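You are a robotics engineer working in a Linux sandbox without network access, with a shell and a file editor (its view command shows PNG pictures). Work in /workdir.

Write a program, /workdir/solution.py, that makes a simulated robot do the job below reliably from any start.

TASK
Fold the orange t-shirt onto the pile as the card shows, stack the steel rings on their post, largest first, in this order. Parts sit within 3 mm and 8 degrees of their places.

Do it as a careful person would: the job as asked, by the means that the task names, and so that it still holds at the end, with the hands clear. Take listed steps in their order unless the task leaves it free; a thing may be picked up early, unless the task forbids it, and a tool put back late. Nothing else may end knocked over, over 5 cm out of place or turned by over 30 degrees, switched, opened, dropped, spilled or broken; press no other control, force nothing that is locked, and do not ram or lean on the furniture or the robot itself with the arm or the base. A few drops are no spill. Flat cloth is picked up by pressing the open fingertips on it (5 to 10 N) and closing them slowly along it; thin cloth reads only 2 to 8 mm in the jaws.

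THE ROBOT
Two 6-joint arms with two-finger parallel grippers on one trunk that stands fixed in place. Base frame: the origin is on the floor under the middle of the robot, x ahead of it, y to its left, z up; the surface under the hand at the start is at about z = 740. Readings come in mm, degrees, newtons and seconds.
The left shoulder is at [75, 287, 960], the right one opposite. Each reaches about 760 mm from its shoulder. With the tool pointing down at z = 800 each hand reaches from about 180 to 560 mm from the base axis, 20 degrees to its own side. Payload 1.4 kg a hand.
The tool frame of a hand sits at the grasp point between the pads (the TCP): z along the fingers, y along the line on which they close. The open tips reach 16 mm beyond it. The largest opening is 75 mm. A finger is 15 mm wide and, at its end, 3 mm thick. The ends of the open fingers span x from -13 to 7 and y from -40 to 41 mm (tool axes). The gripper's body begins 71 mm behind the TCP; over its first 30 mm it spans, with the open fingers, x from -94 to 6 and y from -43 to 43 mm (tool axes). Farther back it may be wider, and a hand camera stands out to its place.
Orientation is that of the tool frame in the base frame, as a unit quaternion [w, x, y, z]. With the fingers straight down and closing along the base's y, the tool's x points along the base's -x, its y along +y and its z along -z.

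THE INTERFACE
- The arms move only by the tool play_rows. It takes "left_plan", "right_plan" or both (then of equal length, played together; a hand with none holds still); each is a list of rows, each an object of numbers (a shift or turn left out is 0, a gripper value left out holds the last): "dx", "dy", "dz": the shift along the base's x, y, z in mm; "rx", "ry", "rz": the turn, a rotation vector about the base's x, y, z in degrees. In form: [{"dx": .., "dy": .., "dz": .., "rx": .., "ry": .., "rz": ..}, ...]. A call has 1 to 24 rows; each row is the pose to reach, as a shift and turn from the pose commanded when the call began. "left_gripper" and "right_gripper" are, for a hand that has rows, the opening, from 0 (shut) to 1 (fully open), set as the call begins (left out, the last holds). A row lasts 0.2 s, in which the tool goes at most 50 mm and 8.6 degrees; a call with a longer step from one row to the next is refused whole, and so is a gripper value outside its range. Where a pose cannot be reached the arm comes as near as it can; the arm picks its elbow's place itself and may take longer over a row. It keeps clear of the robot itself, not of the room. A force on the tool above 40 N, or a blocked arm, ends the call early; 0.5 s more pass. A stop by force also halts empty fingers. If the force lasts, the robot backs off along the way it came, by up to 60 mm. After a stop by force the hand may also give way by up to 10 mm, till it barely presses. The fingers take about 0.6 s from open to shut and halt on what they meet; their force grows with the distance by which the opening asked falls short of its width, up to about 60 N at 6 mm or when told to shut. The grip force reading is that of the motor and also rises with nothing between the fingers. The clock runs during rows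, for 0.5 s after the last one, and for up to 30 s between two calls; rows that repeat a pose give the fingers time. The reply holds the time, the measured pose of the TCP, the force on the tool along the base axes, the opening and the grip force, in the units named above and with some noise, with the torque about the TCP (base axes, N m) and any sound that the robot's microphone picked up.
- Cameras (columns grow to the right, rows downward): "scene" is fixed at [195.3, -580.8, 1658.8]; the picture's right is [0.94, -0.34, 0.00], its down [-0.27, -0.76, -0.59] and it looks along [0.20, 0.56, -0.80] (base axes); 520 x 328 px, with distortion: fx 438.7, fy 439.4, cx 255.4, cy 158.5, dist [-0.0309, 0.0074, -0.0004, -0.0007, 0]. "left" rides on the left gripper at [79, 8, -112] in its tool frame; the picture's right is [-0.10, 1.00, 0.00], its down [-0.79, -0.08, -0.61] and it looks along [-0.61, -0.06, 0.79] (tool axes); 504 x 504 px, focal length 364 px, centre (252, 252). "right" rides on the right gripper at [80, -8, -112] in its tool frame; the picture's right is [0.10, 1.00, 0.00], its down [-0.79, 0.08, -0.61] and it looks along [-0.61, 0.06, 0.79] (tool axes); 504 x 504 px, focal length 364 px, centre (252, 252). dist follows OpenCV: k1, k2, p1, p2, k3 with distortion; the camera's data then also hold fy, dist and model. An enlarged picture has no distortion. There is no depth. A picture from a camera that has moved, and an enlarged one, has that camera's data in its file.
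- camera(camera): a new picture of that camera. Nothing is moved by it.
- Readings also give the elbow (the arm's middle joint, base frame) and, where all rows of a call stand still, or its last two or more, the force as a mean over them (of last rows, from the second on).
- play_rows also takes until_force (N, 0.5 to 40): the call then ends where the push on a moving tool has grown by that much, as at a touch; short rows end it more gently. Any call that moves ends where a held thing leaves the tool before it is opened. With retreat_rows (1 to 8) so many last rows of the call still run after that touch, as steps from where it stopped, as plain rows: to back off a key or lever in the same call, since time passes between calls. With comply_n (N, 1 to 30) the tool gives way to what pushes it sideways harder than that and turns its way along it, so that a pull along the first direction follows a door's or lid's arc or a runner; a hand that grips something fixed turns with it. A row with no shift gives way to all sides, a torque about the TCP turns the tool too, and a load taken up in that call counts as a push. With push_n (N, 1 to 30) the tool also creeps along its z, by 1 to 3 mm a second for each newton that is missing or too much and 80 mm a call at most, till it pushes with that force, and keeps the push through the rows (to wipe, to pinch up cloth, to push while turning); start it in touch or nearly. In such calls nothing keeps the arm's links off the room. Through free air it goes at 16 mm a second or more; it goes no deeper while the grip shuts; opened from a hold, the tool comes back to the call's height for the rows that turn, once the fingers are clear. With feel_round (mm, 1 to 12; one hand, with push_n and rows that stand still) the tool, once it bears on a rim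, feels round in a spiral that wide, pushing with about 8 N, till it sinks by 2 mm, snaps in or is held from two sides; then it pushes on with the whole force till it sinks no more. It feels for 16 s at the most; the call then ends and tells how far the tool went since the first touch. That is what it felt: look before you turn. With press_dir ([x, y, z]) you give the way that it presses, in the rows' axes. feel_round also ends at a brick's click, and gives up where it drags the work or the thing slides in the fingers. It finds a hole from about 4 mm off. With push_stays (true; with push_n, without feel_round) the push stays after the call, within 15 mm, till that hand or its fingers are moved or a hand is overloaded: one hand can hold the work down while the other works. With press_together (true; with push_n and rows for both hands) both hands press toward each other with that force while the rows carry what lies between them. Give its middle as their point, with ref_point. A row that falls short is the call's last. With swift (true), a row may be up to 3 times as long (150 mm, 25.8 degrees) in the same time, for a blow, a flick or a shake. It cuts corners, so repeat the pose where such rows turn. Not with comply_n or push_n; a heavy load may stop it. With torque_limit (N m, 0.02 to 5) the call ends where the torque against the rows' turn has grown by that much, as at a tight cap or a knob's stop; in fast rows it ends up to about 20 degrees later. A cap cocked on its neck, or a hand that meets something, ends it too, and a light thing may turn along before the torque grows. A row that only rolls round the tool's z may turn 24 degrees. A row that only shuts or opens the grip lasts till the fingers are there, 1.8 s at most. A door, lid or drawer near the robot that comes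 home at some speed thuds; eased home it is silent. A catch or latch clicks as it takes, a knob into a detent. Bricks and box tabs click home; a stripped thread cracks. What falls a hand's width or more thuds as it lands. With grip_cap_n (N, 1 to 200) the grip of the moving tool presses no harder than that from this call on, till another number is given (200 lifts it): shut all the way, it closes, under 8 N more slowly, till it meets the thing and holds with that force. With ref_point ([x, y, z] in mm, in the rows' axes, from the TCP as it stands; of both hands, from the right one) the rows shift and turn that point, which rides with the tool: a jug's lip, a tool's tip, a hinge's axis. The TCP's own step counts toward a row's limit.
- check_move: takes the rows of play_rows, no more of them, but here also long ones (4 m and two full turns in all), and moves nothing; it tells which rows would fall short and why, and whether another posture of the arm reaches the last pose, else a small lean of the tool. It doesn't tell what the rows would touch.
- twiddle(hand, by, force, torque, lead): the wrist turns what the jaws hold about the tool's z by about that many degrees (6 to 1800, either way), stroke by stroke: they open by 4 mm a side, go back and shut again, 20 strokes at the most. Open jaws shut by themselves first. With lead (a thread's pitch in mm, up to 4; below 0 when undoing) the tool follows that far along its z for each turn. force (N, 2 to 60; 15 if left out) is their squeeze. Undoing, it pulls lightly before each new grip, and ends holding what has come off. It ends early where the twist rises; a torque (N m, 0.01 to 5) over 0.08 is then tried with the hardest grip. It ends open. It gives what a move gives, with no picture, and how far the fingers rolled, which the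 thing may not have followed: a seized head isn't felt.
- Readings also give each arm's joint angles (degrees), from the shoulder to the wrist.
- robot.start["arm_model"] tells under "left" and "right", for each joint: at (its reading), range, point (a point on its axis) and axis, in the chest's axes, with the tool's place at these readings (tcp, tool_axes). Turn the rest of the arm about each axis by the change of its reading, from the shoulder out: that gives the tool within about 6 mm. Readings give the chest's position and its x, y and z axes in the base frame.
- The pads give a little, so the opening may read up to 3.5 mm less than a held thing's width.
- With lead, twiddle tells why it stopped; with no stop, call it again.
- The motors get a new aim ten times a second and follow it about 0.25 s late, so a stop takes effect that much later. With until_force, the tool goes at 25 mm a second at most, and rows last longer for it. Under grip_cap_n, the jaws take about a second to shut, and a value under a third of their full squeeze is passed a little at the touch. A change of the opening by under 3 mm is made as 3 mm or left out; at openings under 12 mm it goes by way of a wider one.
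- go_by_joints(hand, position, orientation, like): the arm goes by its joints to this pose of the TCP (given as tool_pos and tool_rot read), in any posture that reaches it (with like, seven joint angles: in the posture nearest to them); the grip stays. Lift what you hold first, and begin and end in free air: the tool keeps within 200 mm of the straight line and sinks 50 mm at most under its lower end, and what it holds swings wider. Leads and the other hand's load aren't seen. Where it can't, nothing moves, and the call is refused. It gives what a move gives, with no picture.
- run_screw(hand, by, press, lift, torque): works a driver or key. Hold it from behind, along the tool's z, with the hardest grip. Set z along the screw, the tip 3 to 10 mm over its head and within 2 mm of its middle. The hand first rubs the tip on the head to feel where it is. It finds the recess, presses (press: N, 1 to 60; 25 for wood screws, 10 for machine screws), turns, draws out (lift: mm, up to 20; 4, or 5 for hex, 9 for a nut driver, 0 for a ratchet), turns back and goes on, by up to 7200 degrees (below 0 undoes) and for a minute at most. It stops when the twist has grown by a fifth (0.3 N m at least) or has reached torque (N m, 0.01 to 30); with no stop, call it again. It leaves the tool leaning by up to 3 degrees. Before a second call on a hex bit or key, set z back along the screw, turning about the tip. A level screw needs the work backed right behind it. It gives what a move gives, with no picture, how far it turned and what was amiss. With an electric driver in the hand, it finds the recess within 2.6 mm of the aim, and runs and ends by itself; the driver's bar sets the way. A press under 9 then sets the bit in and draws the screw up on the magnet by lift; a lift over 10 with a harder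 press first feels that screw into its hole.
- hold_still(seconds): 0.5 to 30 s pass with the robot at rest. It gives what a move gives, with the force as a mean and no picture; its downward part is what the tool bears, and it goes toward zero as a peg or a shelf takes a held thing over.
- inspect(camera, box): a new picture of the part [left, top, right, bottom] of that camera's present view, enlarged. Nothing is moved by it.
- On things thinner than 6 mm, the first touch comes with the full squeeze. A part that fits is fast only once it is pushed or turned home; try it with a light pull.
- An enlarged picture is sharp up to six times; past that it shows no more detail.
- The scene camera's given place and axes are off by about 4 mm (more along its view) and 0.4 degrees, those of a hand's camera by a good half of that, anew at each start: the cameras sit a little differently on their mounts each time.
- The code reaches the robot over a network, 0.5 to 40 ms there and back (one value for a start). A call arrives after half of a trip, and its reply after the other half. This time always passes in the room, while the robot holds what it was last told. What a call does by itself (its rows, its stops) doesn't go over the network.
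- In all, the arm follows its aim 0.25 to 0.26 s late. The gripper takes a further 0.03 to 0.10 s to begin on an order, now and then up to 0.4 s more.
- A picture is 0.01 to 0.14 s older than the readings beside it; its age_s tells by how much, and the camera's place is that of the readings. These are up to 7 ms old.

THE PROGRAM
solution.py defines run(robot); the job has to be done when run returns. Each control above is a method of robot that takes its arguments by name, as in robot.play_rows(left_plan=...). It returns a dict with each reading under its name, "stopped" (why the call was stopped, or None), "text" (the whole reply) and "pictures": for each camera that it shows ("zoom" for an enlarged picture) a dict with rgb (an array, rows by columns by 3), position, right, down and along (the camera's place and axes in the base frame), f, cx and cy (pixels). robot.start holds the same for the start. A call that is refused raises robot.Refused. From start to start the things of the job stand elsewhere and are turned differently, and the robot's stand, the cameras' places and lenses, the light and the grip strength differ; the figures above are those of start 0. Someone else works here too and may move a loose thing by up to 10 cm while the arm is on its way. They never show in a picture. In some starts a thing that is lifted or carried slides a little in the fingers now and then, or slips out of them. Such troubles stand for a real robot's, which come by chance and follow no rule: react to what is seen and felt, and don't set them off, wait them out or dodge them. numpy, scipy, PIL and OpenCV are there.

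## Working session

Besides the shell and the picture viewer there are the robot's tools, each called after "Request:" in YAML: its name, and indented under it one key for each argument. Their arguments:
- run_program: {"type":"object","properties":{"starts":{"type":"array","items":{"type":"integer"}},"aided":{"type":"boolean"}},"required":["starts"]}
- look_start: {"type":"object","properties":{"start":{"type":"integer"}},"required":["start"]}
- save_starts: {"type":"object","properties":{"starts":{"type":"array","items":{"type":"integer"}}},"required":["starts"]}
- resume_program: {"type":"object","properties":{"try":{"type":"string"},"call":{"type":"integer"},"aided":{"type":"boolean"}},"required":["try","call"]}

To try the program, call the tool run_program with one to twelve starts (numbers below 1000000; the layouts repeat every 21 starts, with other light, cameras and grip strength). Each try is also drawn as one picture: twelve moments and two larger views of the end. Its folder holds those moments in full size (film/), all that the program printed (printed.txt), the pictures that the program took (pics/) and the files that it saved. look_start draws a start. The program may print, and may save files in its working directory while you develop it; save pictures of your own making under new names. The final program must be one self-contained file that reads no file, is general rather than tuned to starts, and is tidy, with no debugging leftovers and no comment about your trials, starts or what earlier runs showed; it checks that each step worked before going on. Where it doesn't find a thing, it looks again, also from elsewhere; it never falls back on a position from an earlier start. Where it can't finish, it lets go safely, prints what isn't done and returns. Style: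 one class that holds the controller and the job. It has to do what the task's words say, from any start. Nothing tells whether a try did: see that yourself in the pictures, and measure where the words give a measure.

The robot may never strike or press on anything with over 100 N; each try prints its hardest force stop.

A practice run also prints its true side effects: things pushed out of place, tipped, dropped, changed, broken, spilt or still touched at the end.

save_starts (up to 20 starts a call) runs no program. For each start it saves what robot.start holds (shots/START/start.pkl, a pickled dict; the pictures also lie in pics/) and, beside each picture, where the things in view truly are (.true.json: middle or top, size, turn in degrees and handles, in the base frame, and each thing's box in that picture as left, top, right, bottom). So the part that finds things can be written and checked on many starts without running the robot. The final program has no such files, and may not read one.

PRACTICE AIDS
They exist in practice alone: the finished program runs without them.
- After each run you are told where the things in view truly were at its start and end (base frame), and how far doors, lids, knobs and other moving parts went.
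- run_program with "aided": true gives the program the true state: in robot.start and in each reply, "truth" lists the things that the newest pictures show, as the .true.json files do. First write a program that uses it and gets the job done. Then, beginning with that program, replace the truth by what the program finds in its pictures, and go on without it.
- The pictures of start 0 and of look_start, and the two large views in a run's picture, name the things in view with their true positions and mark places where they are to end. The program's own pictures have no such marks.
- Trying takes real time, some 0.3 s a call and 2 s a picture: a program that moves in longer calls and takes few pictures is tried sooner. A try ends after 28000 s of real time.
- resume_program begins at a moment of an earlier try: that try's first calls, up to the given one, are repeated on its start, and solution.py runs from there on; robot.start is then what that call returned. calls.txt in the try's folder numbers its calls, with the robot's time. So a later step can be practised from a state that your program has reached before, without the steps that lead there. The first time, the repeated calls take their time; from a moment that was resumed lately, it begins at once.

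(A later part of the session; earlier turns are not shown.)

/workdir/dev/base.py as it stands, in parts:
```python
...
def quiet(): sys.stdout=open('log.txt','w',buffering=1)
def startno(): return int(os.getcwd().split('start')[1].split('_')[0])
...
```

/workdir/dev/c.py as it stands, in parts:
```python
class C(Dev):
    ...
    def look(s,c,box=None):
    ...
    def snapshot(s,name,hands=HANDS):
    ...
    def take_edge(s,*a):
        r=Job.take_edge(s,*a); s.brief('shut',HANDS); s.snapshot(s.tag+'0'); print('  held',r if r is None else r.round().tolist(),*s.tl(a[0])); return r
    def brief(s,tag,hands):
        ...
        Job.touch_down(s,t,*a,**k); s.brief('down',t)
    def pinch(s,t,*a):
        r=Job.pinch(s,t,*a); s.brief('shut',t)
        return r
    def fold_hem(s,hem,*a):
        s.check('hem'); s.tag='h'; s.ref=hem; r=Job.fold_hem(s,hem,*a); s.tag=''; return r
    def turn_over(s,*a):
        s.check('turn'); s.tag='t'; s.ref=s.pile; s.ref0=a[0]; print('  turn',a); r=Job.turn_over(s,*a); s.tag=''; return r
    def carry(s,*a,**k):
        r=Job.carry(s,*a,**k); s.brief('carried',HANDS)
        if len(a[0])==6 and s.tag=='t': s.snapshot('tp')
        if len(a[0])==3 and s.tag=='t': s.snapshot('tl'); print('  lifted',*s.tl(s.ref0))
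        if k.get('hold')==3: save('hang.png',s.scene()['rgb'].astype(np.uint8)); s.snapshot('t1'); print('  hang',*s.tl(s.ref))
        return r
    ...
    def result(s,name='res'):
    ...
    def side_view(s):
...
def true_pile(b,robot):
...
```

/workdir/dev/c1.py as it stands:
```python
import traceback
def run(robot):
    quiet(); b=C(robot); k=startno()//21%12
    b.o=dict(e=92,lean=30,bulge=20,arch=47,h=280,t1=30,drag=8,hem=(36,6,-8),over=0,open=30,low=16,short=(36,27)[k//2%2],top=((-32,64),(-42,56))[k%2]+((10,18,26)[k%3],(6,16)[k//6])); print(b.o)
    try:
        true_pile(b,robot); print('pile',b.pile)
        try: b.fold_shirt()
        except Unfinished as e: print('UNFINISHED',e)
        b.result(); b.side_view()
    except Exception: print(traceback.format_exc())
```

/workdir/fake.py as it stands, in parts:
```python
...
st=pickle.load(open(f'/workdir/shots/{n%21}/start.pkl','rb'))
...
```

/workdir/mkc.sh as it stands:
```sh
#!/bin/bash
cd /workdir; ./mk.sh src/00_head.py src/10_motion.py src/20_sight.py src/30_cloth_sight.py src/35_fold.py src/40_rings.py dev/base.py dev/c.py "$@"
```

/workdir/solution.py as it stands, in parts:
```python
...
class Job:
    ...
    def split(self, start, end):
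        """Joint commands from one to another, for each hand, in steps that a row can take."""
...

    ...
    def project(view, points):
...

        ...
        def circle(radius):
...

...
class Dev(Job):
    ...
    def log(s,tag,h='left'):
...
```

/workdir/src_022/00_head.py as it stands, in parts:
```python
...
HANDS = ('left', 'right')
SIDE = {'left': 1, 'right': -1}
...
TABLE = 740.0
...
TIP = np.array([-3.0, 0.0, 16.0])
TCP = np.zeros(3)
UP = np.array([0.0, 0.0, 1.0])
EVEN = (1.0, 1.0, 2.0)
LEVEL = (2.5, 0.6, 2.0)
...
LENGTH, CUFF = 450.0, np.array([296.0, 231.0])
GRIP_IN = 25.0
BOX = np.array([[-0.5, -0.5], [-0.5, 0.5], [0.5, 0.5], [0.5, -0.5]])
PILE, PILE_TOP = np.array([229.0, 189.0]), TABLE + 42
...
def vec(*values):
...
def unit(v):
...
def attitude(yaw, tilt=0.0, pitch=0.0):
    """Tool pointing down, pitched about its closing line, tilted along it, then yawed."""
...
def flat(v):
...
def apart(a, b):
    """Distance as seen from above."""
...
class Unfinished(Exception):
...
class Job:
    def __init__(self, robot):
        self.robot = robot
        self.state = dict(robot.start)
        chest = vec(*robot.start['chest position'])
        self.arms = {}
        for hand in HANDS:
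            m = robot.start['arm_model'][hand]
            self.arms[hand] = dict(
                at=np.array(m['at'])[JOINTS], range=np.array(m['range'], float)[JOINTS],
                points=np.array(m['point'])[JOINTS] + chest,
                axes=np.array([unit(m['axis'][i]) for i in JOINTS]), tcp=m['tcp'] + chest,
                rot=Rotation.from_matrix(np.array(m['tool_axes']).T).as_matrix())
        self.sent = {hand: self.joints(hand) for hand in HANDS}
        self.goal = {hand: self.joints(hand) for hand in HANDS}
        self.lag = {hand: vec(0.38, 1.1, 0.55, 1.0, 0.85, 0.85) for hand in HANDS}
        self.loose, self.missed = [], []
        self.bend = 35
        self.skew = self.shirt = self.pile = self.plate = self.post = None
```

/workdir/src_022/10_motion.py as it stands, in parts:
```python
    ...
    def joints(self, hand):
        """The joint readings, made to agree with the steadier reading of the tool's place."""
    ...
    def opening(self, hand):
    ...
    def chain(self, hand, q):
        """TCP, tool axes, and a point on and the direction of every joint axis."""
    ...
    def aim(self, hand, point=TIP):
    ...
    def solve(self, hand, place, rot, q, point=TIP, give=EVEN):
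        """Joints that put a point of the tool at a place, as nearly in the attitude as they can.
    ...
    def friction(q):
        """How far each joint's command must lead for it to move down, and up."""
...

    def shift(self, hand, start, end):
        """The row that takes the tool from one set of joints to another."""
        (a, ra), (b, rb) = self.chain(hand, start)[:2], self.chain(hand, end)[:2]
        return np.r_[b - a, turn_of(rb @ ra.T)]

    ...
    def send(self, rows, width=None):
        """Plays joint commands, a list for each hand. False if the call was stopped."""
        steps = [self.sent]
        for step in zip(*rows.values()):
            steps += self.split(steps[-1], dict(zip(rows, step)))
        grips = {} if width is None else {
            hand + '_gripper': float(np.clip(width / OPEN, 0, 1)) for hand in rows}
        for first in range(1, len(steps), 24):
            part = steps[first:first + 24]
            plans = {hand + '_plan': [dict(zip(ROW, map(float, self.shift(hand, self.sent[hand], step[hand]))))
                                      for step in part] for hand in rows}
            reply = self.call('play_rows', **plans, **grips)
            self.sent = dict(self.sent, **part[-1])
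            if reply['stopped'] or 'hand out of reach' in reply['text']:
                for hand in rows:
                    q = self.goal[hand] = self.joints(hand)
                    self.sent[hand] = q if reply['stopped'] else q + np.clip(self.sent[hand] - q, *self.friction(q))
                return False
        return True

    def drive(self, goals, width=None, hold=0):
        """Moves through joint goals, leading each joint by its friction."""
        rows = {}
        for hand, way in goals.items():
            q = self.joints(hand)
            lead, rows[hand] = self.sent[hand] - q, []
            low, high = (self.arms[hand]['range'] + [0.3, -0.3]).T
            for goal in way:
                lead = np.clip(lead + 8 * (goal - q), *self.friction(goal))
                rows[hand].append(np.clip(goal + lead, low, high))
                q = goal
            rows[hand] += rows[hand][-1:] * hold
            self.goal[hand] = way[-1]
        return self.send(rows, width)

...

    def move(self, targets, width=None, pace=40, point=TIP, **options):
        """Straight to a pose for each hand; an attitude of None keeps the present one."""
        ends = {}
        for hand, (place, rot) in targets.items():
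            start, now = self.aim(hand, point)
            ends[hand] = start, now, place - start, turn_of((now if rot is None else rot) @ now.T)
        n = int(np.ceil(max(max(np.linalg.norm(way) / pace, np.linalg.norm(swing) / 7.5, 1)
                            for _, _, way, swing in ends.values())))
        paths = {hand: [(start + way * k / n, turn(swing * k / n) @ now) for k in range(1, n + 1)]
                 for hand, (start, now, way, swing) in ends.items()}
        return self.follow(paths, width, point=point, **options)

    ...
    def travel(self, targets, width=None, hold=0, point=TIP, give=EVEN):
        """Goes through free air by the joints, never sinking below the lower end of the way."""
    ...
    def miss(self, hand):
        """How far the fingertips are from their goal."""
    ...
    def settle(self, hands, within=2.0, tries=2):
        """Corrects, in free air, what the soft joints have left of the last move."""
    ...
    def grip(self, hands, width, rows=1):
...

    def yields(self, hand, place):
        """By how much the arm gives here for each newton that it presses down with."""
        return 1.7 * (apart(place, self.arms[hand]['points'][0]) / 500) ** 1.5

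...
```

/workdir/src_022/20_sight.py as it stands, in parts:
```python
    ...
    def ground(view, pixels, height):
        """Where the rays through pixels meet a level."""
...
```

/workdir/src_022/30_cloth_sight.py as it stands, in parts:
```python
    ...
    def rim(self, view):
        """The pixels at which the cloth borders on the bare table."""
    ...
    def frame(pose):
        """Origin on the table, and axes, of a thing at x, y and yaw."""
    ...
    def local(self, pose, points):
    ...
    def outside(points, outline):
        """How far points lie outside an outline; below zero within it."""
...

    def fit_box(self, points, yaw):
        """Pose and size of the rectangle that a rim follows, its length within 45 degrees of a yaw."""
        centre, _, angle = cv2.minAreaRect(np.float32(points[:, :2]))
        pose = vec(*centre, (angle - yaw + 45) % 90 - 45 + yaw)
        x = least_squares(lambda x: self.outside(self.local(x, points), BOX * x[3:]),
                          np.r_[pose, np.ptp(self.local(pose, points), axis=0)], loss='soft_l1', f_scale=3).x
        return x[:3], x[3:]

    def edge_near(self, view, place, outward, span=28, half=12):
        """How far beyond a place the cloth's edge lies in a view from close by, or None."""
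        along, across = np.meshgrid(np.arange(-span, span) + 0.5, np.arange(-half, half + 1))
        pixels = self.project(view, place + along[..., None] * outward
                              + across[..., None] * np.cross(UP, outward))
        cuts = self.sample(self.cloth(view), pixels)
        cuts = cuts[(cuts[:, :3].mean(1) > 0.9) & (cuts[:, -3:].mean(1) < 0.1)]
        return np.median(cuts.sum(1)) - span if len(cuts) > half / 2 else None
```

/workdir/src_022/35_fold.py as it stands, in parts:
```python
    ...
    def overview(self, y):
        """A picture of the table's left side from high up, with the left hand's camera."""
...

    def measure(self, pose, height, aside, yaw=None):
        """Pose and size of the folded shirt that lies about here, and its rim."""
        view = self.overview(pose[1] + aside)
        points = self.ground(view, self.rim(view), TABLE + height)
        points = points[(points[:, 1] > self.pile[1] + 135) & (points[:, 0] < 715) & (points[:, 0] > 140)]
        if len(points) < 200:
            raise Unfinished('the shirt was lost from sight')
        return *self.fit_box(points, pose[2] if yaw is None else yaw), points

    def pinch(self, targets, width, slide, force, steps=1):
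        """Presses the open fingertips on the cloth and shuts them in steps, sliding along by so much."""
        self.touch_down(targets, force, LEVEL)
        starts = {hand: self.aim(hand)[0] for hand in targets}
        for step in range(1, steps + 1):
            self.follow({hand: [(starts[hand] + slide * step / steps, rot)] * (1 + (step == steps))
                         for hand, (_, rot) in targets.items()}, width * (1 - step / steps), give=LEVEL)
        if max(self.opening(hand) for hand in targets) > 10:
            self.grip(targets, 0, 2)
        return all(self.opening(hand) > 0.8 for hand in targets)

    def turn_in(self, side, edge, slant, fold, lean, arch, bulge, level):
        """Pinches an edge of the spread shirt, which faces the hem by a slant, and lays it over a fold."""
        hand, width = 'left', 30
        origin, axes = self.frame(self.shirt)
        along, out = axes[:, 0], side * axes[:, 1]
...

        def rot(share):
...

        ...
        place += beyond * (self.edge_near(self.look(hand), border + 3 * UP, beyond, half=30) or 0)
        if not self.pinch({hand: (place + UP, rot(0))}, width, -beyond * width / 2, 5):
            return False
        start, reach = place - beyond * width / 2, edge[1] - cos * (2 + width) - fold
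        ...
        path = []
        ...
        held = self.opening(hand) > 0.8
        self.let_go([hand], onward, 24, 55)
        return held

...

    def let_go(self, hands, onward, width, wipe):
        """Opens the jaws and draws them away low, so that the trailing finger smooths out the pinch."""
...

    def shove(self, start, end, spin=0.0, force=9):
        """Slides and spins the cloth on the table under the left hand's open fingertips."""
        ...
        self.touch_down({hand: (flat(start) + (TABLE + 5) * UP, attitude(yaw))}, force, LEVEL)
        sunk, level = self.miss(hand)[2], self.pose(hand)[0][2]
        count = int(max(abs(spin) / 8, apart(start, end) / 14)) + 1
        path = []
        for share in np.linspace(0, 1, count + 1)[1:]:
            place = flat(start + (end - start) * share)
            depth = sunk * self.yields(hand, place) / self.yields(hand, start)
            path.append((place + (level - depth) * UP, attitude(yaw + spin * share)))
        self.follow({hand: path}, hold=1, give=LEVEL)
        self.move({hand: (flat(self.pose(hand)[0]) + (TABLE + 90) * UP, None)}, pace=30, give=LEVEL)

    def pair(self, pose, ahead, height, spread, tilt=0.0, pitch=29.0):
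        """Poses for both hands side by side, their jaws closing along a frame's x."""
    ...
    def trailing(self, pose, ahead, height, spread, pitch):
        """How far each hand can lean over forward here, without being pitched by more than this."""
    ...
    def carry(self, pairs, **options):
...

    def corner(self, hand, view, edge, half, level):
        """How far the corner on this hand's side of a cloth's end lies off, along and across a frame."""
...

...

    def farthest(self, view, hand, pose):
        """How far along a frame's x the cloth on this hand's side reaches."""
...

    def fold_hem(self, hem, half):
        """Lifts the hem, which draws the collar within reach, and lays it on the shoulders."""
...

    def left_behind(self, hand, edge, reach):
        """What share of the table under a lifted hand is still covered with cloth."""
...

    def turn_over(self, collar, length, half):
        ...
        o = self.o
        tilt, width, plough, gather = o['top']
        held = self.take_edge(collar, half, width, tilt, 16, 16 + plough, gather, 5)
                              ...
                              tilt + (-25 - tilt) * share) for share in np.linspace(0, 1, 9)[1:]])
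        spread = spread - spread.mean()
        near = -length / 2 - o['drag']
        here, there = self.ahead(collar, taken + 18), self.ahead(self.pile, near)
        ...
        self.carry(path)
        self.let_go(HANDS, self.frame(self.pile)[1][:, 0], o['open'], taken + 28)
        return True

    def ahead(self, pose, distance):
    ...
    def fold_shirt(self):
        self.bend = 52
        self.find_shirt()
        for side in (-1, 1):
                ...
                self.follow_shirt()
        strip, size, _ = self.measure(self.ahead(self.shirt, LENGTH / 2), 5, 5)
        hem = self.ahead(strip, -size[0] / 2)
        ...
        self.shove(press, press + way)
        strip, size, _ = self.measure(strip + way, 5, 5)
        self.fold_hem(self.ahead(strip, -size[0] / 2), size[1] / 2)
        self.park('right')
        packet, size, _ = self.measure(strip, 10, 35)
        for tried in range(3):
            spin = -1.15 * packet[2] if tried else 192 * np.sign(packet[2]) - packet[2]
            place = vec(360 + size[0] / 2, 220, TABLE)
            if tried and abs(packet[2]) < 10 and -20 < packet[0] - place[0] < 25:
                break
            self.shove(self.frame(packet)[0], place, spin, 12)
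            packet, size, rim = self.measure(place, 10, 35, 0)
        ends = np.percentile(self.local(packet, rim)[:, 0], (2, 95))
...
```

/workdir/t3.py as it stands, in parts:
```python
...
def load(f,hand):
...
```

```bash
cd /workdir; python3 - <<'E'
import re
def sub(path,a,b,n=1):
    s=open(path).read(); assert s.count(a)>=1,(path,a); open(path,'w').write(s.replace(a,b) if n==0 else s.replace(a,b,n))
def cut(path,start,end,new):
    s=open(path).read(); i=s.index(start); j=s.index(end,i) if end else len(s); open(path,'w').write(s[:i]+new+s[j:])
H,M,S,F='src/00_head.py','src/10_motion.py','src/30_cloth_sight.py','src/35_fold.py'
sub(H,"TCP = np.zeros(3)\n","TCP = FREE = np.zeros(3)\n")
sub(H,"EVEN = (1.0","STIFFNESS = np.array([1400, 1400, 1400, 170, 170, 170])\nSLIDING = 0.4\nEVEN = (1.0")
sub(H,"        self.loose, self.missed","        self.load = {hand: FREE for hand in HANDS}\n        self.loose, self.missed")
sub(M,"    def shift(self, hand, start, end):",'''    def sag(self, hand, q, force):
        """How far each soft joint's command must lead for the fingertips to push with a force."""
        tcp, rot, points, axes = self.chain(hand, q)
        return np.cross(axes, tcp + rot @ TIP - points) @ force / STIFFNESS

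    def shift(self, hand, start, end):''')
sub(M,"                    q = self.goal[hand] = self.joints(hand)\n","                    q = self.goal[hand] = self.joints(hand)\n                    self.load[hand] = FREE\n")
cut(M,"    def drive(","    def move(",'''    def drive(self, goals, width=None, hold=0, force=FREE):
        """Moves through joint goals, leading each joint by its friction and by its share of a force."""
        rows = {}
        for hand, way in goals.items():
            q = self.joints(hand)
            lead, rows[hand] = self.sent[hand] - q - self.sag(hand, q, self.load[hand]), []
            low, high = (self.arms[hand]['range'] + [0.3, -0.3]).T
            for goal in way:
                lead = np.clip(lead + 8 * (goal - q), *self.friction(goal))
                rows[hand].append(np.clip(goal + lead + self.sag(hand, goal, force), low, high))
                q = goal
            rows[hand] += rows[hand][-1:] * hold
            self.goal[hand], self.load[hand] = way[-1], force
        return self.send(rows, width)

    def follow(self, paths, width=None, hold=0, point=TIP, give=EVEN, force=FREE):
        """Takes a point of each tool through its list of poses, one to a row."""
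        goals = {}
        for hand, poses in paths.items():
            q, goals[hand] = self.goal[hand], []
            for place, rot in poses:
                q = self.solve(hand, place, rot, q, point, give)
                goals[hand].append(q)
        return self.drive(goals, width, hold, force)

''')
cut(M,"    def yields(",None,'''    def at_level(self, hand, place):
        """A place, raised or lowered to where the fingertips are."""
        return flat(place) + self.pose(hand)[0][2] * UP

    def touch_down(self, targets, force, give=EVEN):
        """Lowers the fingertips onto a surface about here, till they bear on it with about this force."""
        self.follow({hand: [(place + height * UP, rot) for height in (20, 12, 6)]
                     for hand, (place, rot) in targets.items()}, give=give)
        for _ in range(7):
            self.follow({hand: [(self.at_level(hand, place) - depth * UP, rot) for depth in (1, 3)]
                         for hand, (place, rot) in targets.items()}, hold=1, give=give, force=-force * UP)
            yields = {hand: (apart(place, self.arms[hand]['points'][0]) / 283) ** 2
                      for hand, (place, _) in targets.items()}
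            targets = {hand: target for hand, target in targets.items()
                       if 3 - self.miss(hand)[2] > 0.45 * (3 + force * yields[hand])}
            if not targets:
                break
''')
cut(S,"    def fit_box(","    def edge_near(",'''    def fit_box(self, points, yaw, size):
        """Pose and size of the rectangle, about this large and turned by about this yaw, that a rim follows."""
        centre, _, angle = cv2.minAreaRect(np.float32(points[:, :2]))
        pose = vec(*centre, (angle - yaw + 45) % 90 - 45 + yaw)
        x = least_squares(lambda x: np.r_[self.outside(self.local(x, points), BOX * x[3:]), x[3:] - size],
                          np.r_[pose, np.ptp(self.local(pose, points), axis=0)], loss='soft_l1', f_scale=3).x
        return x[:3], x[3:]

''')
cut(F,"    def measure(","    def turn_in(",'''    def measure(self, pose, size, height, aside):
        """Pose and size of the folded shirt that lies about here, and its rim."""
        view = self.overview(pose[1] + aside)
        points = self.ground(view, self.rim(view), TABLE + height)
        points = points[(points[:, 1] > self.pile[1] + 135) & (points[:, 0] < 715) & (points[:, 0] > 140)]
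        if len(points) < 200:
            raise Unfinished('the shirt was lost from sight')
        return *self.fit_box(points, pose[2], size), points

    def pinch(self, hands, width, slide, force, steps):
        """Shuts the jaws, which bear on the cloth, in steps while the hands slide on by so much."""
        starts = {hand: self.aim(hand) for hand in hands}
        for share in np.linspace(0, 1, steps + 1)[1:]:
            self.follow({hand: [(self.at_level(hand, place + slide * share) + (slide[2] / steps - 1) * UP, rot)]
                         for hand, (place, rot) in starts.items()}, width * (1 - share), share == 1,
                        give=LEVEL, force=force * (SLIDING * unit(flat(slide)) - UP))
        if max(self.opening(hand) for hand in hands) > 14:
            self.grip(hands, 0, 2)
        return all(self.opening(hand) > 0.8 for hand in hands)

''')
sub(F,"        if not self.pinch({hand: (place + UP, rot(0))}, width, -beyond * width / 2, 5):\n","        self.touch_down({hand: (place + 2 * UP, rot(0))}, 5, LEVEL)\n        if not self.pinch([hand], width, -beyond * width / 2, 5, 2):\n")
sub(F,"self.let_go([hand], onward, 24, 55)","self.let_go([hand], onward, 24, 55, 4)")
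cut(F,"    def let_go(","    def shove(",'''    def let_go(self, hands, onward, width, wipe, rise):
        """Opens the jaws and draws them away low, so that the trailing finger smooths out the pinch."""
        self.grip(hands, width)
        ways = [(onward * wipe + UP * rise) * k / 4 for k in (1, 2, 3)]
        ways += [onward * wipe + UP * (rise + more) for more in (8, 33, 73)]
        self.follow({hand: [(self.aim(hand)[0] + way, self.aim(hand)[1]) for way in ways] for hand in hands},
                    give=(1.2, 1.2, 2))

''')
cut(F,"        sunk, level = self.miss(hand)[2]","        self.move({hand: (flat(self.pose(hand)[0]) + (TABLE + 90)",'''        count = int(max(abs(spin) / 8, apart(start, end) / 14)) + 1
        path = [(self.at_level(hand, start + (end - start) * share) - UP, attitude(yaw + spin * share))
                for share in np.linspace(0, 1, count + 1)[1:]]
        drag = SLIDING * flat(end - start) / max(apart(start, end), abs(spin) * 0.65, 1)
        self.follow({hand: path}, hold=1, give=LEVEL, force=force * (drag - UP))
''')
sub(F,"def shove(self, start, end, spin=0.0, force=9)","def shove(self, start, end, spin=0.0, force=8)")
cut(F,"    def corner(","    def left_behind(",'''    def corner(self, hand, edge, half, level=0.0, facing=1):
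        """Where this hand should hold the end of a cloth that lies about at a frame: along and across it."""
        view, flip = self.look(hand), vec(facing, SIDE[hand])
        along, across = (self.local(edge, self.ground(view, self.rim(view), TABLE + level + 4)) * flip).T

        def share(values, among, percent, otherwise):
            return np.percentile(values[among], percent) if among.sum() > 8 else otherwise

        end = share(along, (abs(along) < 55) & (abs(across - half + GRIP_IN) < 40), 10, 0)
        side = share(across, (abs(along - end - 48) < 18) & (abs(across - half) < 50), 50, half) - GRIP_IN
        return vec(share(along, (abs(across - side) < 10) & (abs(along - end) < 30), 50, end), side) * flip

    def take_edge(self, edge, half, width, tilt, inside, force, steps):
        """Takes the cloth's near end by its corners; the near finger of each hand gathers it.

        Gives where the hands hold it, along and across, and at what level they have met the table."""
        cos, sin = np.cos(np.radians(tilt)), -np.sin(np.radians(tilt))
        ends, sides = np.zeros(2), vec(1, -1) * (half - GRIP_IN)

        def poses(height):
            return self.pair(edge, ends + inside + width / 2 * cos, height + width / 2 * sin, sides, tilt)

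        for hand, target in poses(95).items():
            self.travel({hand: target}, width, give=LEVEL)
        self.move(poses(38), pace=20, hold=1, give=LEVEL)
        self.settle(HANDS, 4, 1)
        ends, sides = np.transpose([self.corner(hand, edge, half, 4) for hand in HANDS])
        levels = vec(4, 4)
        for last in (False, True):
            self.touch_down(poses(levels), force, LEVEL)
            tips = np.array([self.pose(hand)[0] for hand in HANDS])
            levels = tips[:, 2] - TABLE - width / 2 * sin - 2
            seen = vec(*(self.corner(hand, edge, half, level)[1] for hand, level in zip(HANDS, levels)))
            if last or np.abs(seen - self.local(edge, tips)[:, 1]).max() < 8:
                break
            self.move(poses(levels + 36), pace=12, give=LEVEL)
            sides = seen
        slide = self.frame(edge)[1] @ vec(cos, 0, -0.6 * sin) * width / 2
        if not self.pinch(HANDS, width, slide, force, steps):
            return None
        return ends + inside + width * cos, sides, levels

    def fold_hem(self, hem, half):
        """Lifts the hem, which draws the collar within reach, and lays it on the shoulders."""
        o = self.o
        width, tilt, inside, force = o['hem']
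        held = self.take_edge(hem, half, width, tilt, inside, force, 2)
        if held is None:
            return False
        (ends, sides, levels), lift, taken = held, 280, width + inside
        spread = sides + (2, -2)
        self.carry([self.pair(hem, ends + (taken + 10 - ends) * share, levels + 3 + lift * share, spread,
                              tilt + (-25 - tilt) * share) for share in np.linspace(0, 1, 11)[1:]])
        shoulders = LENGTH - 196
        end, leaf = shoulders - o['short'], 190 - taken
        spine, last = end - leaf, self.trailing(hem, end + 25, 22, spread, 44)
        path = [self.pair(hem, (taken + 10) * (1 - share) + spine * share, levels + lift + (leaf - lift) * share,
                          spread, -25) for share in (0.25, 0.5, 0.75, 1)]
        path += [self.pair(hem, spine + leaf * np.sin(a), levels + 22 + (leaf - 22) * np.cos(a) ** 1.5, spread,
                           -25 + (last + 25) * a / 1.3) for a in np.linspace(0, 0.9, 8)[1:]]
        self.carry(path + [self.pair(hem, end - 30, levels + 62, spread, last)], hold=1)
        ends, sides = np.transpose([self.corner(hand, self.ahead(hem, shoulders), half, level, -1)
                                    for hand, level in zip(HANDS, levels)])
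        spread = sides.mean() + vec(0.5, -0.5) * np.clip(np.ptp(sides), np.ptp(spread) - 2, np.ptp(spread) + 6)
        ends = end + ends.mean() + np.clip(ends - ends.mean(), -6, 6)
        self.carry([self.pair(hem, ends - back, levels + height, spread, last)
                    for back, height in ((20, 54), (10, 44), (3, 33), (0, 24))])
        self.let_go(HANDS, self.frame(hem)[1][:, 0], 26, 44, o['rise'])
        return True

''')
cut(F,"        tilt, width, plough, gather = o['top']","        spread = spread - spread.mean()",'''        width, tilt, inside, force = o['top']
        held = self.take_edge(collar, half, width, tilt, inside, force, 4)
        if held is None:
            return False
        (ends, sides, levels), taken = held, 9 + inside + width * np.cos(np.radians(tilt))
        hang, spread = length - taken, sides + (2, -2)
        self.carry([self.pair(collar, ends + 6 * k, levels + 6 + 22 * k, spread, tilt) for k in (1, 2, 3)], hold=1)
        left = [self.left_behind(hand, collar, 30) for hand in HANDS]
        self.carry([self.pair(collar, ends + (taken - ends) * share + 18, 72 + (hang + 14) * share, spread,
                              tilt + (-25 - tilt) * share) for share in np.linspace(0, 1, 9)[1:]])
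''')
sub(F,"near = -length / 2 - o['drag']","near = -PILE[0] / 2 - o['drag']")
sub(F,"o['open'], taken + 28)","o['open'], taken + 10, o['up'])")
sub(F,"self.measure(self.ahead(self.shirt, LENGTH / 2), 5, 5)","self.measure(self.ahead(self.shirt, LENGTH / 2), STRIP, 5, 5)")
sub(F,"self.measure(strip + way, 5, 5)","self.measure(strip + way, STRIP, 5, 5)")
sub(F,"self.measure(strip, 10, 35)","self.measure(strip, PILE, 10, 35)")
sub(F,"self.measure(place, 10, 35, 0)","self.measure(flat(place), PILE, 10, 35)")
sub(F,"place, spin, 12)","place, spin, 10)")
sub(F,"vec(360 + size[0] / 2, 220, TABLE)","vec(o['x'] + size[0] / 2, 220, TABLE)")
sub(F,"        self.bend = 52\n","        self.bend, o = 52, self.o\n")
sub(H,"GRIP_IN = 25.0","STRIP, GRIP_IN = np.array([440.0, 180.0]), 25.0")
C='dev/c.py'
sub(C,"print('  held',r if r is None else r.round().tolist()","print('  held',r if r is None else np.array(r).round().tolist()")
cut(C,"    def pinch(","    def fold_hem(",'''    def pinch(s,t,*a):
        if len(t)==2: s.snapshot(s.tag+'p')
        r=Job.pinch(s,t,*a); s.brief('shut',t)
        return r
    def corner(s,*a):
        r=Job.corner(s,*a); print('  corner',r,end=''); return r
    def shove(s,*a):
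        Job.shove(s,*a); print('  shoved',a)
''')
sub(C,"s.brief('shut',HANDS); s.snapshot(s.tag+'0')","s.snapshot(s.tag+'0')")
sub(C,"        if len(a[0])==6 and s.tag=='t': s.snapshot('tp')\n","")
cut(C,"    def farthest(","    def left_behind(","")
open('dev/c1.py','w').write('''
import traceback
def run(robot):
    quiet(); b=C(robot); k=startno()//21%12
    b.o=dict(e=92,lean=30,bulge=20,arch=47,t1=30,drag=10,over=0,open=30,x=320,
        hem=((36,-4,-3,4),(32,-8,5,4))[k//6],short=(58,70)[k//2%2],rise=(16,32)[k//3%2],
        top=((68,-16,7,5),(66,-26,7,4),(74,-10,6,7))[k%3],low=(16,26)[k%2],up=6); print(b.o)
    try:
        true_pile(b,robot); print('pile',b.pile)
        try: b.fold_shirt()
        except Unfinished as e: print('UNFINISHED',e)
        b.result(); b.side_view()
    except Exception: print(traceback.format_exc())
''')
E
./mkc.sh dev/c1.py; python3 fake.py 3 /workdir/fk.py 2>&1 | tail -3; cut -c1-200 /tmp/f_start3/log.txt | tail -45
```

```text
{'e': 92, 'lean': 30, 'bulge': 20, 'arch': 47, 't1': 30, 'drag': 10, 'over': 0, 'open': 30, 'x': 320, 'hem': (36, -4, -3, 4), 'short': 58, 'rise': 16, 'top': (68, -16, 7, 5), 'low': 16, 'up': 6}
pile [ 300. -141.    0.]
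o0 [[202, 114, 2], [180, 446, 2], [519, 555, 3], [553, 51, 3], [624, 309, 2]] top 10.0
  edge 0.0  [20] down t=33.1 rt=3 | [493.1  93.  547.9] e[-15.2   8.3 -26.1] z[ 0.1 -0.1] Fz0.6 o30.0
Traceback (most recent call last):
  File "/workdir/solution.py", line 1279, in run
    try: b.fold_shirt()
         ~~~~~~~~~~~~^^
  File "/workdir/solution.py", line 783, in fold_shirt
    if self.fold_side(side):
       ~~~~~~~~~~~~~~^^^^^^
  File "/workdir/solution.py", line 627, in fold_side
    return self.turn_in(side, CUFF, 29, o['e'], o['lean'], o['arch'], o['bulge'], 16 + 3 * side)
           ~~~~~~~~~~~~^^^^^^^^^^^^^^^^^^^^^^^^^^^^^^^^^^^^^^^^^^^^^^^^^^^^^^^^^^^^^^^^^^^^^^^^^
  File "/workdir/solution.py", line 1251, in turn_in
    r=Job.turn_in(s,side,edge,slant,*a); s.cam('left'); print('  turned',side,edge,r,*s.tl(s.shirt)); return r
  File "/workdir/solution.py", line 611, in turn_in
    if not self.pinch([hand], width, -beyond * width / 2, 5, 2):
           ~~~~~~~~~~^^^^^^^^^^^^^^^^^^^^^^^^^^^^^^^^^^^^^^^^^^
  File "/workdir/solution.py", line 1228, in pinch
    r=Job.pinch(s,t,*a); s.brief('shut',t)
  File "/workdir/solution.py", line 587, in pinch
    self.follow({hand: [(self.at_level(hand, place + slide * share) + (slide[2] / steps - 1) * UP, rot)]
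    ~~~~~~~~~~~^^^^^^^^^^^^^^^^^^^^^^^^^^^^^^^^^^^^^^^^^^^^^^^^^^^^^^^^^^^^^^^^^^^^^^^^^^^^^^^^^^^^^^^^^
  File "/workdir/solution.py", line 245, in follow
    return self.drive(goals, width, hold, force)
           ~~~~~~~~~~^^^^^^^^^^^^^^^^^^^^^^^^^^^
  File "/workdir/solution.py", line 233, in drive
    rows[hand] += rows[hand][-1:] * hold
                  ~~~~~~~~~~~~~~~~^~~~~~
TypeError: can't multiply sequence by non-int of type 'numpy.bool'
```

```bash
cd /workdir; sed -i 's/width \* (1 - share), share == 1,/width * (1 - share), int(share),/' src/35_fold.py; cat fake.py
```

```text
# kinematic stand-in, to catch coding errors before a real try
import pickle,json,glob,sys,os,importlib.util,numpy as np
n=int(sys.argv[1]); spec=importlib.util.spec_from_file_location('sol','/workdir/solution.py'); S=importlib.util.module_from_spec(spec); spec.loader.exec_module(S)
st=pickle.load(open(f'/workdir/shots/{n%21}/start.pkl','rb'))
th={}
for f in glob.glob(f'/workdir/shots/{n%21}/**/*.true.json',recursive=True):
    for t in json.load(open(f))['things']: th[(t['name'],t['centre'][2])]=t
st['truth']=list(th.values())
class R:
    start=st
    class Refused(Exception): pass
    def __init__(s): s.j=S.Job(s); s.st=dict(st); s.p={h:s.j.chain(h,s.j.joints(h))[:2] for h in S.HANDS}; s.q={h:s.j.joints(h) for h in S.HANDS}
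    def play_rows(s,**a):
        for h in S.HANDS:
            if h+'_plan' in a:
                p0,R0=s.p[h]; assert 1<=len(a[h+'_plan'])<=24
                for r in a[h+'_plan']:
                    p=p0+[r['dx'],r['dy'],r['dz']]; Rr=S.turn([r['rx'],r['ry'],r['rz']])@R0
                    assert np.linalg.norm(p-s.p[h][0])<50 and np.linalg.norm(S.turn_of(Rr@s.p[h][1].T))<8.6
                    s.p[h]=(p,Rr); s.q[h]=s.j.solve(h,p,Rr,s.q[h],np.zeros(3),(5,5,5))
                s.st[h+'_joint angles']=np.insert(s.q[h],2,0).tolist(); s.st[h+'_tool_pos']=p.tolist(); s.st['clock']=round(s.st['clock']+.5+.2*len(a[h+'_plan']),1)
        return dict(s.st,stopped=None)
    def camera(s,camera): return dict(s.st,stopped=None)
d=f'/tmp/f_start{n}'; os.makedirs(d,exist_ok=True); os.chdir(d)
if hasattr(S,'FAKE'): S.FAKE()
if len(sys.argv)>2: exec(open(sys.argv[2]).read())
S.run(R())
```

```bash
cd /workdir; python3 - <<'E'
s=open('fake.py').read()
s=s.replace("                s.st[h+'_joint angles']=","                tip,rr=s.j.pose(h,s.q[h]); fl=743+abs(rr[2,1])*s.st[h+'_opening']/2\n                if tip[2]<fl: p=p+[0,0,fl-tip[2]]; s.q[h]=s.j.solve(h,p,Rr,s.q[h],np.zeros(3),(5,5,5))\n                s.st[h+'_joint angles']=")
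open('fake.py','w').write(s)
E
./mkc.sh dev/c1.py; python3 fake.py 3 /workdir/fk.py 2>&1 | tail -3; cut -c1-200 /tmp/f_start3/log.txt | tail -65
cat > t7.py <<'E'
import pickle,glob,sys,cv2,numpy as np,importlib.util,re
spec=importlib.util.spec_from_file_location('sol','/workdir/solution.py'); S=importlib.util.module_from_spec(spec); spec.loader.exec_module(S)
J=S.Job.__new__(S.Job); ims=[]
for d in sorted(glob.glob(f'runs/{sys.argv[1]}*')):
    L=open(d+'/log.txt').read()
    m=re.search(r'turn \(array\(\[(.*?)\]\), np.float64\((.*?)\), np.float64\((.*?)\)',L); edge=np.array(m.group(1).split(','),float); half=float(m.group(3))
    for f in sorted(glob.glob(d+'/v*_t[lr]*.pkl'))[:2]:
        v=pickle.load(open(f,'rb')); v['rgb']=v['rgb'].astype(np.float32); hand='left' if 'left' in f else 'right'
        J.look=lambda h:v; c=J.corner(hand,edge,half,4)
        o,ax=J.frame(edge); im=v['rgb'].astype(np.uint8).copy(); r=J.rim(v); im[r[:,1],r[:,0]]=(0,255,0)
        p=J.project(v,o+ax@[c[0],c[1],8]); cv2.circle(im,tuple(np.int32(p)),4,(0,0,255),-1)
        ims.append(cv2.resize(im[:330][::-1,::-1,::-1],None,fx=.75,fy=.75,interpolation=cv2.INTER_AREA))
cv2.imwrite('pics/m.png',np.vstack([np.hstack(ims[i:i+4]) for i in range(0,len(ims)//4*4,4)]))
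E
python3 t7.py 022
```

```text
{'e': 92, 'lean': 30, 'bulge': 20, 'arch': 47, 't1': 30, 'drag': 10, 'over': 0, 'open': 30, 'x': 320, 'hem': (36, -4, -3, 4), 'short': 58, 'rise': 16, 'top': (68, -16, 7, 5), 'low': 16, 'up': 6}
pile [ 300. -141.    0.]
o0 [[202, 114, 2], [180, 446, 2], [519, 555, 3], [553, 51, 3], [624, 309, 2]] top 10.0
  edge 0.0  [14] down t=26.5 rt=3 | [503.4  88.1 743.2] e[-4.9  3.4  3. ] z[ 0.1 -0.1] Fz0.6 o30.0
  [16] shut t=28.1 rt=3 | [504.5 111.7 743.2] e[-10.2  13.4   0.4] z[ 0.1 -0. ] Fz0.6 o3
  [17] laid t=32.0 rt=3 | [506.3 316.5 748.5] e[-2.8 -0.9 -4.5] z[ 0.  -0.5] Fz0.6 o3
  turned -1 [296. 231.] True [[0, -168, 2], [-1, 164, 2], [343, 252, 3], [346, -252, 3], [433, 0, 2]] top 10.0
o1 [[202, 114, 2], [180, 446, 2], [519, 555, 3], [553, 51, 3], [624, 309, 2]] top 10.0
  shirt [191.  282.1   3.5] fold [167, 167, 194, 0, 174]
  edge 0.0  [29] down t=46.9 rt=4 | [469.6 512.3 743.2] e[-11.7  -4.3   3.2] z[-0.  0.] Fz0.6 o30.0
  [31] shut t=48.5 rt=4 | [496.1 500.4 743.2] e[ 6.8 -3.5  0.4] z[0.1 0. ] Fz0.6 o3
  [32] laid t=52.2 rt=4 | [515.5 284.8 751.9] e[ 4.9 -1.  -7.1] z[0.  0.5] Fz0.6 o3
  turned 1 [296. 231.] True [[0, -168, 2], [0, 164, 2], [344, 252, 3], [347, -253, 3], [433, 0, 2]] top 10.0
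o2 [[202, 114, 2], [180, 446, 2], [519, 555, 3], [553, 51, 3], [624, 309, 2]] top 10.0
  box [410.2 295.3   3.5] [437.8 184.7] ends [-219.8  220.5] L [93, 93, 0, 0, 93] R [93, 93, 93, 93, 93]
  [42] down t=69.4 rt=4 | [409.2 290.5 744.8] e[-10.2  -5.4   4.4] z[-0. -0.] Fz0.6 o75.0
  shoved (array([419.3, 295.9, 740. ]), array([462.6, 220.9, 740. ]))
o3 [[202, 114, 2], [180, 446, 2], [519, 555, 3], [553, 51, 3], [624, 309, 2]] top 10.0
  box [410.7 294.8   3.4] [437.6 184.5] ends [-219.7  220.4] L [93, 93, 0, 0, 0] R [93, 93, 93, 93, 93]
CHECK hem 47
  corner [-1.7 69.9]  corner [ -0.3 -75.2]  [58] down t=105.7 rt=6 | [195.9 355.  743.8] e[-5.5  2.8  2.8] z[ 0.1 -0.3] Fz0.6 o36.0 | [207.7 190.6 743.7] e[ -3.8 -16.8   2.5] z[0.  0.4] Fz0.6 o36.0
  corner [-1.  67.9]  corner [ 35.8 -73. ]  [63] down t=113.1 rt=6 | [199.1 347.4 744. ] e[-2.4 -2.8  3.1] z[ 0.1 -0.3] Fz0.6 o36.0 | [205.4 192.8 743.9] e[ -5.9 -16.8   2.9] z[0.  0.4] Fz0.6 o36.0
  corner [-2.2 68.2]  corner [ 32.8 -73.4]  [69] shut t=116.3 rt=6 | [228.3 356.7 743.7] e[ 8.9  5.5 -0.1] z[ 0.1 -0.3] Fz0.6 o3 | [233.2 199.2 743.6] e[  3.9 -11.5   0.6] z[0.  0.4] Fz0.6 o3
  held [[31.0, 33.0], [68.0, -73.0], [1.0, 1.0]] [[0, -167, 2], [-2, 164, 2], [342, 253, 3], [346, -251, 3], [432, 1, 2]] top 10.0
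  [72] carried t=122.1 rt=7 | [ 231.7  352.2 1026.3] e[ 0.6 -1.7  2.5] z[ 0.4 -0.2] Fz0.6 o3 | [ 238.8  206.  1042.3] e[-0.9 -3.3 18.6] z[0.3 0.5] Fz0.6 o3
  [73] carried t=129.5 rt=7 | [351.3 361.7 800.6] e[-2.6  0.3 -2.2] z[-0.3 -0.5] Fz0.6 o3 | [365.6 220.7 796.7] e[ 3.1  4.  -6. ] z[0.  0.6] Fz0.6 o3
  corner [-14.6  68.9]  corner [ 16.5 -70.2]  [76] carried t=132.1 rt=7 | [385.6 361.2 758.6] e[ 6.9 -2.6 -6.2] z[-0.3 -0.5] Fz0.6 o3 | [397.8 217.2 747.6] e[ -1.4  -4.6 -17. ] z[0.  0.6] Fz0.6 o3
  [76] laid t=132.1 rt=7 | [385.6 361.2 758.6] e[ 6.9 -2.6 -6.2] z[-0.3 -0.5] Fz0.6 o3 | [397.8 217.2 747.6] e[ -1.4  -4.6 -17. ] z[0.  0.6] Fz0.6 o3
  laid [[0, -167, 2], [-2, 164, 2], [342, 253, 3], [346, -251, 3], [432, 1, 2]] top 10.0
  freed [[0, -167, 2], [-2, 164, 2], [342, 253, 3], [346, -251, 3], [432, 1, 2]] top 10.0
o4 [[202, 114, 2], [180, 446, 2], [519, 555, 3], [553, 51, 3], [624, 309, 2]] top 10.0
  box [364.  224.1   3.5] [222.  182.8] ends [-111.9  112.2] L [92, 92, 92, 92, 92] R [0, 0, 90, 92, 92]
  [92] down t=161.4 rt=8 | [347.9 221.1 744.9] e[-16.   -3.    4.2] z[-0.1 -0. ] Fz0.6 o75.0
  shoved (array([364. , 224.1, 740. ]), array([431., 220., 740.]), np.float64(188.53491426408598), 10)
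o5 [[202, 114, 2], [180, 446, 2], [519, 555, 3], [553, 51, 3], [624, 309, 2]] top 10.0
  box [364.5 222.8   3.4] [221.8 182.6] ends [-111.9  112.2] L [92, 92, 92, 0, 0] R [92, 92, 92, 92, 92]
  [103] down t=185.0 rt=9 | [353.7 218.4 744.9] e[-10.7  -4.4   4.5] z[-0. -0.] Fz0.6 o75.0
  shoved (array([364.5, 222.8, 740. ]), array([430.9, 220. , 740. ]), np.float64(-3.9631002327180993), 10)
o6 [[202, 114, 2], [180, 446, 2], [519, 555, 3], [553, 51, 3], [624, 309, 2]] top 10.0
  box [364.5 222.8   3.4] [221.8 182.6] ends [-111.9  112.2] L [92, 92, 92, 0, 0] R [92, 92, 92, 92, 92]
  [113] down t=207.3 rt=10 | [353.7 218.4 744.9] e[-10.7  -4.4   4.5] z[-0. -0.] Fz0.6 o75.0
  shoved (array([364.5, 222.8, 740. ]), array([430.9, 220. , 740. ]), np.float64(-3.9601243560354393), 10)
o7 [[202, 114, 2], [180, 446, 2], [519, 555, 3], [553, 51, 3], [624, 309, 2]] top 10.0
  box [364.5 222.8   3.4] [221.8 182.6] ends [-111.9  112.2] L [92, 92, 92, 0, 0] R [92, 92, 92, 92, 92]
CHECK turn 118
  turn (array([260.9, 216.6,   3.4]), np.float64(223.3378432028029), np.float64(91.30275299342767))
  corner [-7.9 70.4]  corner [ -6.9 -75. ]  [128] down t=239.3 rt=11 | [269.  288.5 750.4] e[-19.4  -0.3   3.2] z[ 0.2 -0.5] Fz0.6 o68.0 | [287.  122.8 750.3] e[-11.2 -20.8   1.1] z[0.2 0.4] Fz0.6 o68
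  corner [-9.3 65.8]  corner [ 39.6 -69.9]  [133] down t=246.3 rt=11 | [276.1 285.6 750.9] e[-12.5   1.5   2.2] z[ 0.2 -0.5] Fz0.6 o68.0 | [285.1 128.  750.7] e[-12.8 -20.8   1.7] z[0.2 0.4] Fz0.6 o68
  corner [-9.3 66.5]  corner [ 36.4 -70.6]  [141] shut t=252.3 rt=11 | [324.9 290.7 745.3] e[ 3.6  4.6 -0.3] z[ 0.3 -0.5] Fz0.6 o3 | [327.1 137.  745.1] e[ -3.3 -13.7   0.1] z[0.2 0.4] Fz0.6 o3
  held [[64.0, 65.0], [66.0, -70.0], [-0.0, -1.0]] [[-64, -98, 2], [-66, 233, 2], [277, 322, 3], [281, -182, 3], [368, 70, 2]] top 10.0
  [144] carried t=255.3 rt=12 | [342.9 287.4 817.9] e[ 3.7 -1.8  6.4] z[ 0.3 -0.5] Fz0.6 o3 | [352.6 154.4 830.2] e[ 4.1  4.6 18.9] z[0.2 0.5] Fz0.6 o3
  lifted [[-64, -98, 2], [-66, 233, 2], [277, 322, 3], [281, -182, 3], [368, 70, 2]] top 10.0
  behind 1.0
  behind 1.0
  [149] carried t=259.5 rt=12 | [356.4 289.4 975.2] e[ 0.4 -0.8  7.2] z[ 0.4 -0.5] Fz0.6 o3 | [364.  150.4 985.9] e[-0.4 -0.4 17.9] z[0.4 0.5] Fz0.6 o3
  [150] carried t=268.9 rt=12 | [175.1 -71.5 967.1] e[-0.4 -0.4 -0.9] z[ 0.4 -0.5] Fz0.6 o3 | [ 171.9 -212.1  967.1] e[-3.6 -1.3 -0.8] z[0.4 0.5] Fz0.6 o3
  hang [[-98, 255, 2], [-120, 587, 2], [219, 696, 3], [253, 192, 3], [324, 450, 2]] top 10.0
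  [154] carried t=277.5 rt=13 | [332.5 -69.5 793.3] e[-0.6  1.6 -4.7] z[-0.4 -0.5] Fz0.6 o3 | [ 333.3 -210.   796.7] e[ 0.1  0.9 -1.3] z[-0.4  0.5] Fz0.6 o3
  [154] laid t=277.5 rt=13 | [332.5 -69.5 793.3] e[-0.6  1.6 -4.7] z[-0.4 -0.5] Fz0.6 o3 | [ 333.3 -210.   796.7] e[ 0.1  0.9 -1.3] z[-0.4  0.5] Fz0.6 o3
  laid [[-98, 255, 2], [-120, 587, 2], [219, 696, 3], [253, 192, 3], [324, 450, 2]] top 10.0
  freed [[-98, 255, 2], [-120, 587, 2], [219, 696, 3], [253, 192, 3], [324, 450, 2]] top 10.0
RESULT rect [[-120, 587], [-98, 255], [253, 192], [219, 696]] own [[-98, 255, 2], [-120, 587, 2], [219, 696, 3], [253, 192, 3], [324, 450, 2]] top 10.0
```

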